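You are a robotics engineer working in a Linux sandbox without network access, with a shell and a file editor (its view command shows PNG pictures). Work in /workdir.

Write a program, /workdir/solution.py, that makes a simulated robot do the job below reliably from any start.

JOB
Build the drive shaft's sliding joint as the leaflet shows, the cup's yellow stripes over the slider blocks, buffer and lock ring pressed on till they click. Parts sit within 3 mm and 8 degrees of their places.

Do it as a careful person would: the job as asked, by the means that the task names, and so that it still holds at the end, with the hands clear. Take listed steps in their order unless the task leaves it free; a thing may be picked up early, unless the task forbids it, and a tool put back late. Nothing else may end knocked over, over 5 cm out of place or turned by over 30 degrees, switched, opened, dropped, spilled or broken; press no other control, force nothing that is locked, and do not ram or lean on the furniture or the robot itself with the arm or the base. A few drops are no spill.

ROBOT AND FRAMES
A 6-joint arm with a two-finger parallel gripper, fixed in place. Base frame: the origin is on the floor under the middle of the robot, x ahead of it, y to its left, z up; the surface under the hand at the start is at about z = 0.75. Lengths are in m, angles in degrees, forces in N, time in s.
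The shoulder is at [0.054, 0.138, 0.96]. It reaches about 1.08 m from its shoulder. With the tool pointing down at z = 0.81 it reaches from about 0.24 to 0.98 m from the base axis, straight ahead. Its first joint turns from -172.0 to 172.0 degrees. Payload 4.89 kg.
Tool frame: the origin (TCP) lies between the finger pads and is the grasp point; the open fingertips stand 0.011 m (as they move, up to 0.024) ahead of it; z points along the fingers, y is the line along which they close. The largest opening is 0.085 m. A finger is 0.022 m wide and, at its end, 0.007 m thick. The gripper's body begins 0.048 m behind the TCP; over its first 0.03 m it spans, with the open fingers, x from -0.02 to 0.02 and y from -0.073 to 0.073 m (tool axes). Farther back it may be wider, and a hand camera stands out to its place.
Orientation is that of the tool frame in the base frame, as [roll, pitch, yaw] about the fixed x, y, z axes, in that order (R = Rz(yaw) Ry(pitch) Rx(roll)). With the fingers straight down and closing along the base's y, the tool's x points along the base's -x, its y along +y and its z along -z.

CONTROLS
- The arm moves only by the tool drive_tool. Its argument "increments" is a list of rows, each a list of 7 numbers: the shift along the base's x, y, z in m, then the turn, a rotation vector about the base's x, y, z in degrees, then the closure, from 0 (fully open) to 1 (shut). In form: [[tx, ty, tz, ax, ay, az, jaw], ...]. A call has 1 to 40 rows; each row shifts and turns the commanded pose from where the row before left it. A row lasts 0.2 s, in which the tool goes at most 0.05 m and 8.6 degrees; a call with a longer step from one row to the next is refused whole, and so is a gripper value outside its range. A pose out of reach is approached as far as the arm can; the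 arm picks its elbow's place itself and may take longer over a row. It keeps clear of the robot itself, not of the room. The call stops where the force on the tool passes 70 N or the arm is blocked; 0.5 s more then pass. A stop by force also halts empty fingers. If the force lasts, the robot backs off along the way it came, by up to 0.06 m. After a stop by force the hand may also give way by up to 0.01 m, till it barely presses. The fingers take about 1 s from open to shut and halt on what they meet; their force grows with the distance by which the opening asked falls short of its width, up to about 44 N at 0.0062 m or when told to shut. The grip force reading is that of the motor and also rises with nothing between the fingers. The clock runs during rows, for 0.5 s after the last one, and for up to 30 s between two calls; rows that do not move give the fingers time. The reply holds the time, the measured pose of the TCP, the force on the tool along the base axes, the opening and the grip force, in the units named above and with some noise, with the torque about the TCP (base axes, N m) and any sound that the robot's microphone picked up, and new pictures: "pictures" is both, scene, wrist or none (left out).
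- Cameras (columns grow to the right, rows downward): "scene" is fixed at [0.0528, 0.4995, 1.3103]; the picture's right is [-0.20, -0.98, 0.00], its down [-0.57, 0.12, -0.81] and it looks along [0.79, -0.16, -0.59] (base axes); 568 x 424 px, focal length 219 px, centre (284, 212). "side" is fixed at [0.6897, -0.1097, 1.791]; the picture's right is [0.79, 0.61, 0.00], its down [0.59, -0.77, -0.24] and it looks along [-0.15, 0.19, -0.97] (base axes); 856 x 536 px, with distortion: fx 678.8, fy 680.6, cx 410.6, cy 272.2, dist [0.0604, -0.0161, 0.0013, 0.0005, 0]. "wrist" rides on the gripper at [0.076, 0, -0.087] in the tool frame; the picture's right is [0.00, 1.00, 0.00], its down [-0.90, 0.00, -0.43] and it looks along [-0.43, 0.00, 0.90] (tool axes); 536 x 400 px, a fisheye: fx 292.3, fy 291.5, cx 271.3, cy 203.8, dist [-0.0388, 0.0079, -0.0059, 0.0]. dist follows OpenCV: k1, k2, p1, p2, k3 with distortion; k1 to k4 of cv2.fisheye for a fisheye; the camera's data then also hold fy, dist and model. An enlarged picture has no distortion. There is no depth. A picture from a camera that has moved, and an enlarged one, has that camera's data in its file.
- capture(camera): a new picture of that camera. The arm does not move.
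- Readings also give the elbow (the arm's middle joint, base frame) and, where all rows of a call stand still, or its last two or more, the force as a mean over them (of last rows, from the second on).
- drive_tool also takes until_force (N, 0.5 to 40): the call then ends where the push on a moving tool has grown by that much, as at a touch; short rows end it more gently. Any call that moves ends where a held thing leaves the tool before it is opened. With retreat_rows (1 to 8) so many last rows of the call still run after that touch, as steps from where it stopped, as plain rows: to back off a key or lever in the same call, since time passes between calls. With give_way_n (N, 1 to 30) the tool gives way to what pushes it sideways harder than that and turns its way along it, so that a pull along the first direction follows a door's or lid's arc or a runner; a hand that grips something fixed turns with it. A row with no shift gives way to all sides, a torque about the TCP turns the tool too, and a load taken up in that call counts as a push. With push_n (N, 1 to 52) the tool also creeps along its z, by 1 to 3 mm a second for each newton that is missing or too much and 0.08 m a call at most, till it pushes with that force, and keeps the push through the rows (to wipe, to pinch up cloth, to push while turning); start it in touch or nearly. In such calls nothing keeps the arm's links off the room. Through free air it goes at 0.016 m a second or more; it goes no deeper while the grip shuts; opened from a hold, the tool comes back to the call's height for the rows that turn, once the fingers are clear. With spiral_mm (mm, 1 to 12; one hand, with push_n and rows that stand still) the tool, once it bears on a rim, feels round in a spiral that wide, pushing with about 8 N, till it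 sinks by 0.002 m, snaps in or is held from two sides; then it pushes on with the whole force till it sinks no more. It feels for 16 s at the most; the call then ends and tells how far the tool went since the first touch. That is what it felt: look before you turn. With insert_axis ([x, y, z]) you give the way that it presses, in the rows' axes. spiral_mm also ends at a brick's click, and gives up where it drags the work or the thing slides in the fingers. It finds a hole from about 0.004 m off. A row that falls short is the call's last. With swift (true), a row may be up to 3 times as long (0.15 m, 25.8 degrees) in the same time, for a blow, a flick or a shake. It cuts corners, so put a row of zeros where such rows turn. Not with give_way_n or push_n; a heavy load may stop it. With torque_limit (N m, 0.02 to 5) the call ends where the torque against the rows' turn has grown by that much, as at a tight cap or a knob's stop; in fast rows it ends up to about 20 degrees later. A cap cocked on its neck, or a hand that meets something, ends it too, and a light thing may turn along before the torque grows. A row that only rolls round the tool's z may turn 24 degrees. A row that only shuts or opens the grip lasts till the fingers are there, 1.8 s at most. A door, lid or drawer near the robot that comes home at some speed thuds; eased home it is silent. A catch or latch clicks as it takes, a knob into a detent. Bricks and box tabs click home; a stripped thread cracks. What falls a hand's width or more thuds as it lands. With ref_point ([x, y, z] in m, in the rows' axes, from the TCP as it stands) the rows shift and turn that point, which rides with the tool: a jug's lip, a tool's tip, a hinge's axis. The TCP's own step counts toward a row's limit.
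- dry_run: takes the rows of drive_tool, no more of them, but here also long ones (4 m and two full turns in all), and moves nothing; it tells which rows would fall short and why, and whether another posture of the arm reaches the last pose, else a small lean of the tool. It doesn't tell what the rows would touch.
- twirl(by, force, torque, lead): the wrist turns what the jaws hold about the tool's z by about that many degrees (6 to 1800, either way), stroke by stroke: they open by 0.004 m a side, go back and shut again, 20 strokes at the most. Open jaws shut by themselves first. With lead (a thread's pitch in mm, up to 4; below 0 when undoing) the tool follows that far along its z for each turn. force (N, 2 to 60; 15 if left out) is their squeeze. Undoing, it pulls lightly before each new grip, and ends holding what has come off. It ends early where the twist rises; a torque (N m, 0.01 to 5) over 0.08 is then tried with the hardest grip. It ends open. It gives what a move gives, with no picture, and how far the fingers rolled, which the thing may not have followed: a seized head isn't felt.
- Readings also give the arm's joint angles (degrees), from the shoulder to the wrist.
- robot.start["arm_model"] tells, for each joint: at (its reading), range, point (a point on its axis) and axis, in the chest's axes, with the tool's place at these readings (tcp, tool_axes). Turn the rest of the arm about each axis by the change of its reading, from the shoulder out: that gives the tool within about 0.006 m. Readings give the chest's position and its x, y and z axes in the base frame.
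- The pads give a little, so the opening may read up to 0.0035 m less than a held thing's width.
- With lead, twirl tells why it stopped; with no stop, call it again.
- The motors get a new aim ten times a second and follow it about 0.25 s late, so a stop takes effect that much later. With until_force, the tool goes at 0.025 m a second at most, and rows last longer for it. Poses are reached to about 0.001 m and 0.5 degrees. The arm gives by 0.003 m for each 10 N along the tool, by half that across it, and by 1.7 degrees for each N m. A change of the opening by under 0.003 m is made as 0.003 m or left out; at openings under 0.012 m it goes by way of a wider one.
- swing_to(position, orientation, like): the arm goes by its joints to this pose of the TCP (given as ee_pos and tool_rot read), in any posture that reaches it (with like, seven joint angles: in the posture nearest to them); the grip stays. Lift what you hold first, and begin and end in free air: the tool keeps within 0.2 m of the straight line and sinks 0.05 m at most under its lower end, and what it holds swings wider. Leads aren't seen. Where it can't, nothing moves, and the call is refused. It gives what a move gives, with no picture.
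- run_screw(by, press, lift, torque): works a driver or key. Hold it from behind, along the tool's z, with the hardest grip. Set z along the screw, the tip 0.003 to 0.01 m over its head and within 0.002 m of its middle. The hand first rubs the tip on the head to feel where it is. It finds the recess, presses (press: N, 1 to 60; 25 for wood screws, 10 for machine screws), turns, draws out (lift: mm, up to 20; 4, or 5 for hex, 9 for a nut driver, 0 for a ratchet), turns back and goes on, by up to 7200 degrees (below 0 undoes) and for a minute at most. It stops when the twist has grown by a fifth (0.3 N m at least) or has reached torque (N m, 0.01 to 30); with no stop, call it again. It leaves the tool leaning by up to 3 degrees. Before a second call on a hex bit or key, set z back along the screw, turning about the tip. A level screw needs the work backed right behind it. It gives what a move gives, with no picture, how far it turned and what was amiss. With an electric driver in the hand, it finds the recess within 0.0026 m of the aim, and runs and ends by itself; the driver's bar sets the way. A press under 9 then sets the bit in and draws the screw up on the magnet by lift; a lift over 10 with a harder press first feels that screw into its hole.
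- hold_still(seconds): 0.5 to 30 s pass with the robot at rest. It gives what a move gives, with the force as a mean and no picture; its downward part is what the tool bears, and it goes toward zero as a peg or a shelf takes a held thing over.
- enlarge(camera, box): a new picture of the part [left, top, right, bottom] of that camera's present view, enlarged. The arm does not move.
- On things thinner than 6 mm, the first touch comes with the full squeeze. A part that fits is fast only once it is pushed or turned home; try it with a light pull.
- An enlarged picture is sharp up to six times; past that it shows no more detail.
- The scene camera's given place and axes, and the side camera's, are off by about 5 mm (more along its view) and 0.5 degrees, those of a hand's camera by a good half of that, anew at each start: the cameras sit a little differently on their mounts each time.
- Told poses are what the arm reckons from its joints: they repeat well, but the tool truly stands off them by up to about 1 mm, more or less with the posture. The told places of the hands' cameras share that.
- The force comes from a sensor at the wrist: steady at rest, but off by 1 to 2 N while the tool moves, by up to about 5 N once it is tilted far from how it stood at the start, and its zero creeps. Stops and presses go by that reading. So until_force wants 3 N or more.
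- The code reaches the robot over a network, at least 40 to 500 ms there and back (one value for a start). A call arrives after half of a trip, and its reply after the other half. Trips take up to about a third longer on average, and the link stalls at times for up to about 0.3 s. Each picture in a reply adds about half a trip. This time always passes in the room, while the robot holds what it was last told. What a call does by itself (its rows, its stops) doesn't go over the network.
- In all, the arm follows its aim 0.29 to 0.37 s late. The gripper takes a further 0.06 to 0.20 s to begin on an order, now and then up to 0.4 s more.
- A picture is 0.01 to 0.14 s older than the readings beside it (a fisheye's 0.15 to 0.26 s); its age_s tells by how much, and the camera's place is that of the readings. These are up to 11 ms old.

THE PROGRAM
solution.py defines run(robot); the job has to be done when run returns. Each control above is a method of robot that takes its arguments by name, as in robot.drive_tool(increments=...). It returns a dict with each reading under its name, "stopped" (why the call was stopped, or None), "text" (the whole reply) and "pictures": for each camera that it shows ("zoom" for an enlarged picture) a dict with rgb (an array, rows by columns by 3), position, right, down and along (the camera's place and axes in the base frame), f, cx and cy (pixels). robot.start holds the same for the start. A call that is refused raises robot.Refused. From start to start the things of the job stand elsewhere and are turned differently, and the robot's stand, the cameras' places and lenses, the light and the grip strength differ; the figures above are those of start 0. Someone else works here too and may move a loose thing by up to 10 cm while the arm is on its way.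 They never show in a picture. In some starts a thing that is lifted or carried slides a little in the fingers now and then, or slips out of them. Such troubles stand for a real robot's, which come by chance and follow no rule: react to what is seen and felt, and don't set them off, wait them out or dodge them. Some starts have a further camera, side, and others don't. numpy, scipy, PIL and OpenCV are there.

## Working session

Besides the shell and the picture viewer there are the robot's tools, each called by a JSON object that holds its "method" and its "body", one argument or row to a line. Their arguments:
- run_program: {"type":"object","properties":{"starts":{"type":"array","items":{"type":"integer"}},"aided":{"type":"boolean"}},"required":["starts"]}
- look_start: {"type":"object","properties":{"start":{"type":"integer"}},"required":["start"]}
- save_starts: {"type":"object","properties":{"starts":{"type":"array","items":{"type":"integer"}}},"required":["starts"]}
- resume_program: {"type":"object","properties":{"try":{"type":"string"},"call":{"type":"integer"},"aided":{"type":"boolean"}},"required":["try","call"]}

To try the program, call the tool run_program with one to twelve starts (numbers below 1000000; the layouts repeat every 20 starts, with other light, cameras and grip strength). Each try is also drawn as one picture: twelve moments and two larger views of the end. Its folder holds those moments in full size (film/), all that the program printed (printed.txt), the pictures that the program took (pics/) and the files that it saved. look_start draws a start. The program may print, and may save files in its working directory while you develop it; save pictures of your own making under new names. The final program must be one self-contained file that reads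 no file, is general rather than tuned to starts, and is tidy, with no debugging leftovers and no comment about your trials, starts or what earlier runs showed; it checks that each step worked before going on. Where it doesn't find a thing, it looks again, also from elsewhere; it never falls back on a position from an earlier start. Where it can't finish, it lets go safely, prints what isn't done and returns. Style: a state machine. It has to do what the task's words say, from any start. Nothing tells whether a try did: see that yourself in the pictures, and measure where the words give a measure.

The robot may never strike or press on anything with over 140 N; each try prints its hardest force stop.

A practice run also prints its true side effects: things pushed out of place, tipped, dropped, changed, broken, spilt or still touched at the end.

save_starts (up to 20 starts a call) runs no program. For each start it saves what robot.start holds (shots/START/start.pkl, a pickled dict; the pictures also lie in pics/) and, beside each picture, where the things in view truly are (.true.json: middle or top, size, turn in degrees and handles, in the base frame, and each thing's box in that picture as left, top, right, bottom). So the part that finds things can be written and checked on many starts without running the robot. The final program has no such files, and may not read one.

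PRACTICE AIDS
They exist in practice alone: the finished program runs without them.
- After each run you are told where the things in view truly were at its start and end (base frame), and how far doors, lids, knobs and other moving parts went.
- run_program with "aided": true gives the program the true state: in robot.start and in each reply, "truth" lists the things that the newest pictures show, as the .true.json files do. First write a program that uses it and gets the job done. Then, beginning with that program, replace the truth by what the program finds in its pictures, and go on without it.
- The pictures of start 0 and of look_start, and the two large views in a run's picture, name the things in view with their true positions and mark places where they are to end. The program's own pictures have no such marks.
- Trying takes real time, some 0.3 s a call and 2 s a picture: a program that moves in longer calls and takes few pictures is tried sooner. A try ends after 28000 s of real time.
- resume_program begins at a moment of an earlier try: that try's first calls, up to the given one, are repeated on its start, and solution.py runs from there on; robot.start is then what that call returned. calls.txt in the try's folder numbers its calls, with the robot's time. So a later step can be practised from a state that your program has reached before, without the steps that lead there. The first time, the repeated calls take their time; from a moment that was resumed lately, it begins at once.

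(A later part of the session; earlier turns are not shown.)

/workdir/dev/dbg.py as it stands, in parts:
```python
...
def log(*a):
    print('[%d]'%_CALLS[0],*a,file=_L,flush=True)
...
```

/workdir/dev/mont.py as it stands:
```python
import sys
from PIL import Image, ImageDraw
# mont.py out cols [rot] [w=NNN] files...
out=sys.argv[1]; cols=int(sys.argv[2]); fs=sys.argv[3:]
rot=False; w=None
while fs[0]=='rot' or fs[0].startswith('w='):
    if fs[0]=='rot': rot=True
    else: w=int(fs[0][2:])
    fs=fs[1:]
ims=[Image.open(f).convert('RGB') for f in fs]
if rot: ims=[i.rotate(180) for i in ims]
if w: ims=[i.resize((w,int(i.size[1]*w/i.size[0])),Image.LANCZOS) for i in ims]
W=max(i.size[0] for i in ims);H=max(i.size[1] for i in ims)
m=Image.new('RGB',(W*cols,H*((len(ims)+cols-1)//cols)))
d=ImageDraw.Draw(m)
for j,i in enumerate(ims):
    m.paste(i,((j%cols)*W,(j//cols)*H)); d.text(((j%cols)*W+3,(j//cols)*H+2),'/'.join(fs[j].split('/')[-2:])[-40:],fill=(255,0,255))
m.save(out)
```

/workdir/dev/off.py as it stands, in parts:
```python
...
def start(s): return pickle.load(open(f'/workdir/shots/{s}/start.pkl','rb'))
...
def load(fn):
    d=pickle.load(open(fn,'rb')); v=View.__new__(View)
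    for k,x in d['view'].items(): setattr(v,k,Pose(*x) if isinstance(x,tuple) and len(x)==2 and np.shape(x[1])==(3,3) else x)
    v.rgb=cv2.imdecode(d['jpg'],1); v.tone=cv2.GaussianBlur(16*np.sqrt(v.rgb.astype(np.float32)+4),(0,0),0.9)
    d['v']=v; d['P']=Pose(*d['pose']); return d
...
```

View /tmp/m.png

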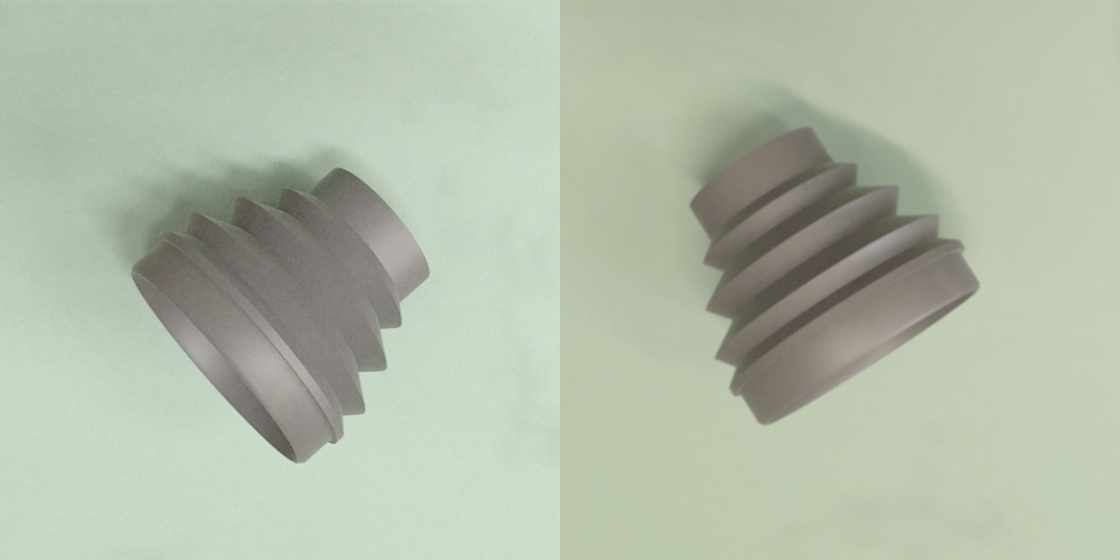

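```bash
cd /workdir
f=$(ls runs/024_start5/o*ring_exam.jpg | sed -n '1p;2p'); g=$(ls runs/025_start11/o*pin_exam.jpg | sed -n '1p;2p;5p;6p'); python3 dev/mont.py /tmp/m.png 3 w=360 $f $g; grep 'pin_exam' runs/025_start11/log.txt | cut -c1-150
```

```text
[54]  fit o003_pin_exam q 0.55 p [529.3 255.  764.9] moved [ 0.3 -0.1 10. ] rot [-0.   0.  93.8] err [-1.7, -0.0, -0.1] yaw -90 tilt 9
[101]  fit o021_pin_exam q 0.70 p [530.  254.9 764.8] moved [ 0.7 -0.1 -0. ] rot [-0.  -0.  -2.2] err [-1.0, -0.1, -0.2] yaw -90 tilt 9
[106]  fit o022_pin_exam q 0.94 p [530.4 255.2 764.8] moved [ 0.4  0.3 -0. ] rot [ 0.   0.  -1.5] err [-0.6, 0.2, -0.2] yaw -90 tilt 9
[108]  fit o023_pin_exam q 0.87 p [530.4 255.  764.6] moved [ 0.4  0.1 -0.2] rot [-0.  -0.  -1.5] err [-0.6, -0.0, -0.4] yaw -90 tilt 9
[119]  fit o028_pin_exam q 0.70 p [524.6 215.6 754.8] moved [ 0.4 -4.3 -0.1] rot [-0.   0.  81.6] err [-1.4, 0.6, -0.2] yaw -99 tilt 19
[121]  fit o029_pin_exam q 0.85 p [526.  215.5 754.8] moved [ 1.4 -0.   0. ] rot [ 0.  -0.  -0.4] err [-0.0, 0.5, -0.2] yaw -99 tilt 19
[124]  fit o030_pin_exam q 0.76 p [526.2 215.6 754.6] moved [ 0.2  0.1 -0.2] rot [-0.  0. -0.] err [0.2, 0.6, -0.4] yaw -99 tilt 19
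[126]  fit o031_pin_exam q 0.80 p [526.4 215.7 754.8] moved [ 0.4  0.1 -0. ] rot [ 0. -0. -0.] err [0.4, 0.7, -0.2] yaw -99 tilt 19
```

View /tmp/m.png

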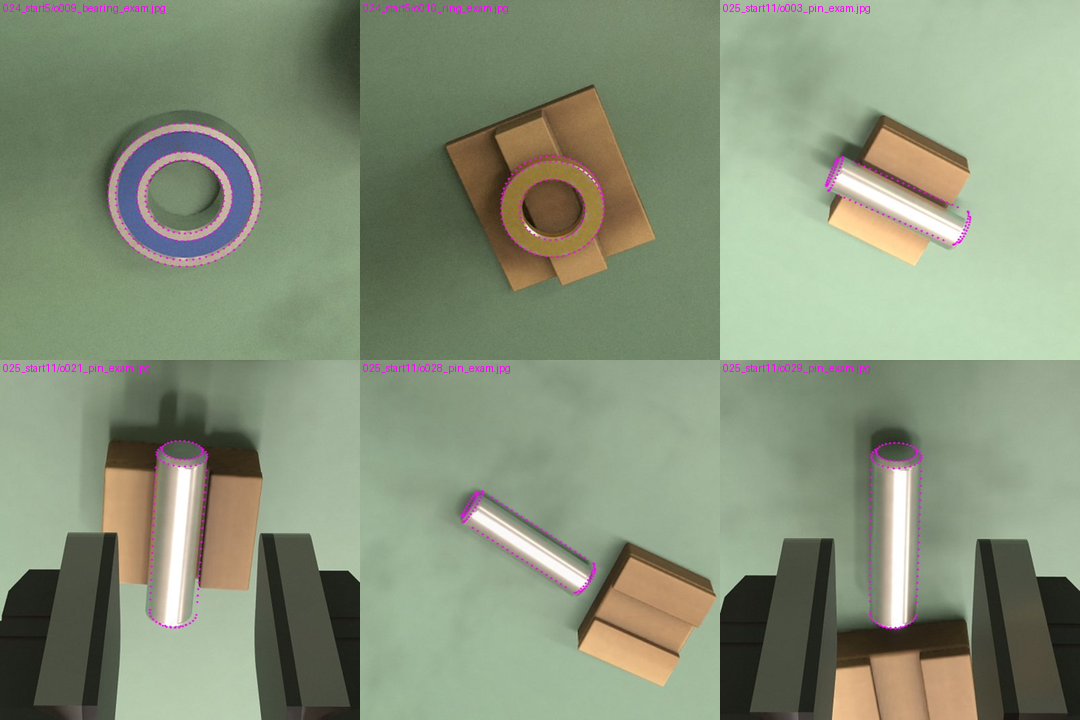

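```bash
cd /workdir
python3 - <<'EOF'
import glob,re
for f in sorted(glob.glob('/workdir/runs/02[2-5]*/log.txt')):
    L=[re.sub(' +',' ',l) for l in open(f) if '_meas' in l]
    for a,b in zip(L,L[1:]):
        if a.split()[0]==b.split()[0] and 'cup' not in a: print(f[14:25],a.strip()[:95].replace('fit ','').split(' p [')[0],a.split('moved')[1].split('rot')[0],'->',b.split(' q ')[1][:4],b.split('moved')[1].strip()[:75])
EOF
grep -h '_meas' runs/02[2-5]*/log.txt | awk '{split($3,a,"_"); n[a[2]]++; s[a[2]]+=$5; if(!(a[2] in m)||$5<m[a[2]])m[a[2]]=$5} END{for(k in n)print k,n[k],s[k]/n[k],m[k]}'; python3 -c "
import pickle;s=pickle.load(open('shots/0/start.pkl','rb'));import numpy as np;print(np.round(s['arm_model']['point'],3),s['arm_model']['range'],s['ee_pos'])"; python3 -c "
from PIL import Image;print(Image.open('runs/025_start12/pics/488_zoom.png').size)"
```

```text
022_start0/ [77] o013_boot_meas q 0.60  [-0.7 -0.3 -0. ]  -> 0.67 [-1.6 -0.2 0.4] rot [-0. -1.1 0. ] err [-0.0, 0.4, -0.2] yaw 17 tilt 0
022_start0/ [79] o015_boot_meas q 0.68  [-0.5 0.1 0. ]  -> 0.67 [-0.8 0.1 0.3] rot [-0. -0.9 0. ] err [0.2, 0.1, -0.8] yaw -3 tilt 0
022_start0/ [198] o037_buffer_meas q 0.54  [-0. 0.2 0. ]  -> 0.90 [-1.5 -0.1 2.1] rot [-0. 0. -0.] err [1.9, 0.7, -2.5] yaw -51 tilt 0
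022_start0/ [200] o039_buffer_meas q 0.56  [ 0.2 0. -0. ]  -> 0.88 [ 1. 0. -1.5] rot [-0. -0.2 -0. ] err [1.0, 0.4, -1.1] yaw -71 tilt 0
022_start0/ [325] o057_ring_meas q 0.38  [-1.5 0. -0. ]  -> 0.93 [0.2 0. 0.2] rot [ 0. 12. -0.] err [0.3, -0.1, -0.1] yaw -71 tilt 12
023_start2/ [80] o014_boot_meas q 0.66  [ 0.2 0. -0. ]  -> 0.75 [-1.5 0.1 0.5] rot [-0. -1.6 -0. ] err [1.0, 0.3, 0.1] yaw 131 tilt 0
023_start2/ [82] o016_boot_meas q 0.58  [-0. -0. -0.]  -> 0.62 [ 0.3 0. -0.5] rot [-0. 0.2 -0. ] err [0.6, -0.1, 0.4] yaw 57 tilt 1
023_start2/ [194] o037_buffer_meas q 0.67  [-0. 0. -0.]  -> 0.74 [ 0.2 0.1 -0.3] rot [-0. 0.1 -0. ] err [-0.1, 0.7, 1.0] yaw 36 tilt 1
023_start3/ [77] o013_boot_meas q 0.57  [-0.3 -0.1 -0. ]  -> 0.64 [-1.6 -0. 0.5] rot [ 0. -1.4 0. ] err [0.8, -0.2, -0.4] yaw 101 tilt 0
023_start3/ [79] o015_boot_meas q 0.52  [-0. -0. -0.]  -> 0.62 [-1.7 -0. 0.9] rot [-0. -1. -0.] err [0.8, -0.3, -0.8] yaw 81 tilt 0
023_start3/ [99] o019_pin_meas q 0.56  [-0.1 0.1 0. ]  -> 0.58 [ 0.3 0.1 -1. ] rot [-0. -1.8 0. ] err [-1.3, -0.6, 1.4] yaw -91 tilt 9
023_start3/ [101] o021_pin_meas q 0.60  [ 0. -0. 0.]  -> 0.60 [-0.5 -0.1 0.6] rot [ 0. -0.2 -0. ] err [0.8, -0.1, -0.8] yaw 87 tilt 9
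023_start3/ [152] o031_block_meas q 0.69  [-0.1 0.1 0. ]  -> 0.87 [-2.1 0.2 2.5] rot [-0. 1.4 0. ] err [1.5, -0.6, -2.2] yaw -23 tilt 0
023_start3/ [189] o038_buffer_meas q 0.67  [-0.2 0.2 -0. ]  -> 0.71 [ 0.1 0.1 -0.5] rot [-0. -0.7 0. ] err [-0.1, 0.8, 1.3] yaw 135 tilt 0
023_start3/ [244] o047_band_meas q 0.69  [0. 0.1 0. ]  -> 0.77 [ 0.1 0. -0.8] rot [-0. -7.5 -0. ] err [-0.1, -0.0, -0.3] yaw -5 tilt 0
023_start4/ [90] o019_boot_meas q 0.03  [ 3.8 -0.8 0. ]  -> 0.09 [ 4.4 5.7 12.8] rot [ 0. 10.3 -0. ] err [39.7, 54.1, 25.6] yaw 101 tilt 0
023_start4/ [91] o021_boot_meas q 0.03  [ 3.5 -0.8 0. ]  -> 0.07 [ 5. 5.7 14.6] rot [ 0. 10.8 0. ] err [39.4, 53.9, 23.8] yaw 101 tilt 0
023_start4/ [122] o026_boot_meas q 0.52  [-0.3 0.3 0. ]  -> 0.56 [-1.9 0.4 1. ] rot [ 0. -0.9 0. ] err [0.5, 0.7, -1.4] yaw 101 tilt 0
023_start4/ [124] o028_boot_meas q 0.51  [-0.7 -0.2 0. ]  -> 0.51 [-1.5 -0.1 0.9] rot [ 0. -0.9 0. ] err [1.3, 0.5, -1.6] yaw 80 tilt 0
023_start4/ [165] o033_pin_meas q 0.70  [-0.3 0.2 -0. ]  -> 0.68 [ 0.3 0.2 -1.1] rot [-0. -1.5 0. ] err [-0.6, -0.2, 0.3] yaw -91 tilt 9
023_start4/ [167] o035_pin_meas q 0.51  [ 0.1 -0. -0. ]  -> 0.61 [-1.1 -0. 3.2] rot [0. 5.9 0. ] err [0.6, -1.2, -3.6] yaw 88 tilt 9
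023_start4/ [177] o037_pin_meas q 0.62  [-0.1 -0.1 0. ]  -> 0.80 [-0. -0.3 -2.1] rot [ 0. -7.4 0.1] err [0.2, -1.0, -1.1] yaw 89 tilt 11
023_start4/ [282] o053_buffer_meas q 0.70  [-0.2 0.1 -0. ]  -> 0.73 [ 0.1 0.1 -0.4] rot [ 0. -0.4 -0. ] err [-1.3, 0.2, 0.3] yaw -90 tilt 0
024_start1/ [80] o015_boot_meas q 0.63  [-0.9 0.1 0. ]  -> 0.70 [-1.5 0.1 0.9] rot [-0. -0.5 -0. ] err [0.3, 1.7, -0.6] yaw -80 tilt 0
024_start1/ [82] o017_boot_meas q 0.63  [ 0.1 -0. 0. ]  -> 0.65 [-0.2 -0.1 0.4] rot [ 0. -0.7 0. ] err [0.1, 0.8, -0.0] yaw -120 tilt 0
024_start1/ [103] o023_pin_meas q 0.70  [-0. 0.3 0. ]  -> 0.81 [-2.4 -0. 4. ] rot [-0. 2.6 -0.1] err [0.2, 2.7, -4.1] yaw -90 tilt 9
024_start1/ [105] o025_pin_meas q 0.67  [ 0. -0. -0.]  -> 0.69 [-1.5 -0.2 3.1] rot [0. 4.1 0. ] err [-1.0, -4.6, -6.5] yaw 91 tilt 9
024_start1/ [113] o027_pin_meas q 0.69  [ 0.1 0. -0. ]  -> 0.69 [-1.3 -0.2 2.8] rot [0. 3.6 0. ] err [-0.6, -4.3, -6.5] yaw 91 tilt 9
024_start1/ [183] o039_pin_meas q 0.69  [0.1 0.2 0. ]  -> 0.79 [-1. 0. 3.2] rot [-0. 5.6 -0.1] err [0.0, -1.7, -3.0] yaw 91 tilt 11
024_start1/ [253] o052_block_meas q 0.57  [-0.1 0. 0. ]  -> 0.82 [-1.6 0.1 1.9] rot [-0. 1.2 0. ] err [0.4, -1.7, -1.7] yaw 89 tilt 0
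024_start1/ [326] o068_buffer_meas q 0.68  [-0. 0. -0.]  -> 0.70 [ 0.2 0. -0.4] rot [-0. -0.1 0. ] err [-0.3, 0.1, 1.3] yaw -132 tilt 0
024_start4/ [79] o015_boot_meas q 0.51  [-0.1 0.2 -0. ]  -> 0.60 [-2.1 0.3 1.2] rot [ 0. -0.9 -0. ] err [0.7, 1.5, -1.0] yaw 100 tilt 0
024_start4/ [81] o017_boot_meas q 0.52  [-0. -0.1 0. ]  -> 0.52 [-0. -0.1 0. ] rot [ 0. 0. -0.] err [1.2, 0.2, -1.3] yaw 70 tilt 1
024_start4/ [100] o023_pin_meas q 0.59  [-0.2 0.3 0. ]  -> 0.61 [-0.5 0.3 0.4] rot [-0. -0.1 0. ] err [-1.1, 0.8, -0.8] yaw -90 tilt 9
024_start4/ [102] o025_pin_meas q 0.45  [ 0.3 0.5 -0. ]  -> 0.57 [-0.2 -0.1 0.3] rot [-0. -0.5 0. ] err [0.9, -0.1, -1.1] yaw 88 tilt 9
024_start4/ [193] o047_buffer_meas q 0.69  [ 0.6 0.1 -0. ]  -> 0.69 [ 0.7 0.1 -0.2] rot [-0. -0.7 -0. ] err [-0.9, 0.1, 0.5] yaw -90 tilt 0
024_start4/ [195] o049_buffer_meas q 0.69  [-0. 0.1 -0. ]  -> 0.71 [ 0. 0. -0.1] rot [ 0. 0. -0.] err [-1.0, -0.1, 0.5] yaw -100 tilt 0
024_start5/ [78] o014_boot_meas q 0.64  [-0.3 -0.1 -0. ]  -> 0.64 [-0.9 -0.1 0.7] rot [-0. -0.6 -0. ] err [0.7, 0.0, 0.0] yaw -29 tilt 0
024_start5/ [80] o016_boot_meas q 0.65  [-0.1 0. 0. ]  -> 0.64 [-0.1 0. 0. ] rot [-0. -0.1 -0. ] err [0.1, -0.3, 1.0] yaw -49 tilt 1
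024_start6/ [88] o018_boot_meas q 0.56  [-0.7 0.2 0. ]  -> 0.72 [-1.8 0.1 0.8] rot [-0. -0.7 -0. ] err [1.8, 0.9, -0.5] yaw -124 tilt 0
024_start6/ [90] o020_boot_meas q 0.63  [-0. -0. -0.]  -> 0.64 [-0. 0. -0.] rot [-0. 0.1 -0. ] err [1.6, -0.2, -0.4] yaw -154 tilt 1
024_start7/ [81] o016_boot_meas q 0.04  [-3.4 -0.9 -0. ]  -> 0.10 [16. 5.9 0.5] rot [-0. 13.4 0. ] err [-31.5, 24.2, 39.0] yaw 67 tilt 67
024_start8/ [90] o020_boot_meas q 0.08  [ 1.2 -0.1 0. ]  -> 0.11 [7.5 4.5 8.9] rot [ 0. 11. -0.] err [-24.4, -22.4, 30.3] yaw 147 tilt 67
025_start11 [87] o018_boot_meas q 0.44  [0.6 0.3 0. ]  -> 0.64 [-1.2 0.1 1.5] rot [-0. -0.6 -0. ] err [1.3, -0.1, -1.0] yaw 107 tilt 0
025_start11 [112] o025_pin_meas q 0.00  [0. 0. 0.]  -> 0.00 [0. 0. 0.] rot [0. 0. 0.] err [3.2, 40.3, 49.7] yaw -99 tilt 19
025_start12 [83] o016_boot_meas q 0.40  [3.9 0.1 0. ]  -> 0.66 [-0. 0.2 2.5] rot [ 0. -1.3 0. ] err [0.2, 0.8, 0.0] yaw 82 tilt 0
025_start7/ [96] o018_boot_meas q 0.53  [-1.6 -0.1 -0. ]  -> 0.62 [-1. -0.1 -0.8] rot [0. 0.1 0. ] err [0.2, 0.4, 0.2] yaw 72 tilt 1
025_start9/ [117] o027_pin_meas q 0.00  [0. 0. 0.]  -> 0.00 [0. 0. 0.] rot [0. 0. 0.] err [193.9, 24.5, 175.4] yaw 93 tilt 79
buffer 34 0.748824 0.54
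block 88 0.780568 0.57
ring 16 0.8825 0.38
bearing 14 0.932143 0.89
pin 59 0.672373 0.00
cup 286 0.856713 0.05
band 15 0.842667 0.69
boot 56 0.519107 0.03
[[0.06  0.    0.   ]
 [0.054 0.138 0.   ]
 [0.054 0.138 0.   ]
 [0.058 0.007 0.425]
 [0.444 0.023 0.36 ]
 [0.439 0.15  0.36 ]
 [0.539 0.154 0.26 ]] [[-170.0, 170.0], [-95.0, 112.0], [0.0, 0.0], [2.0, 164.0], [-66.0, 273.0], [-170.0, 170.0], [-175.0, 175.0]] [0.5388, 0.1541, 1.0783]
(536, 536)
```

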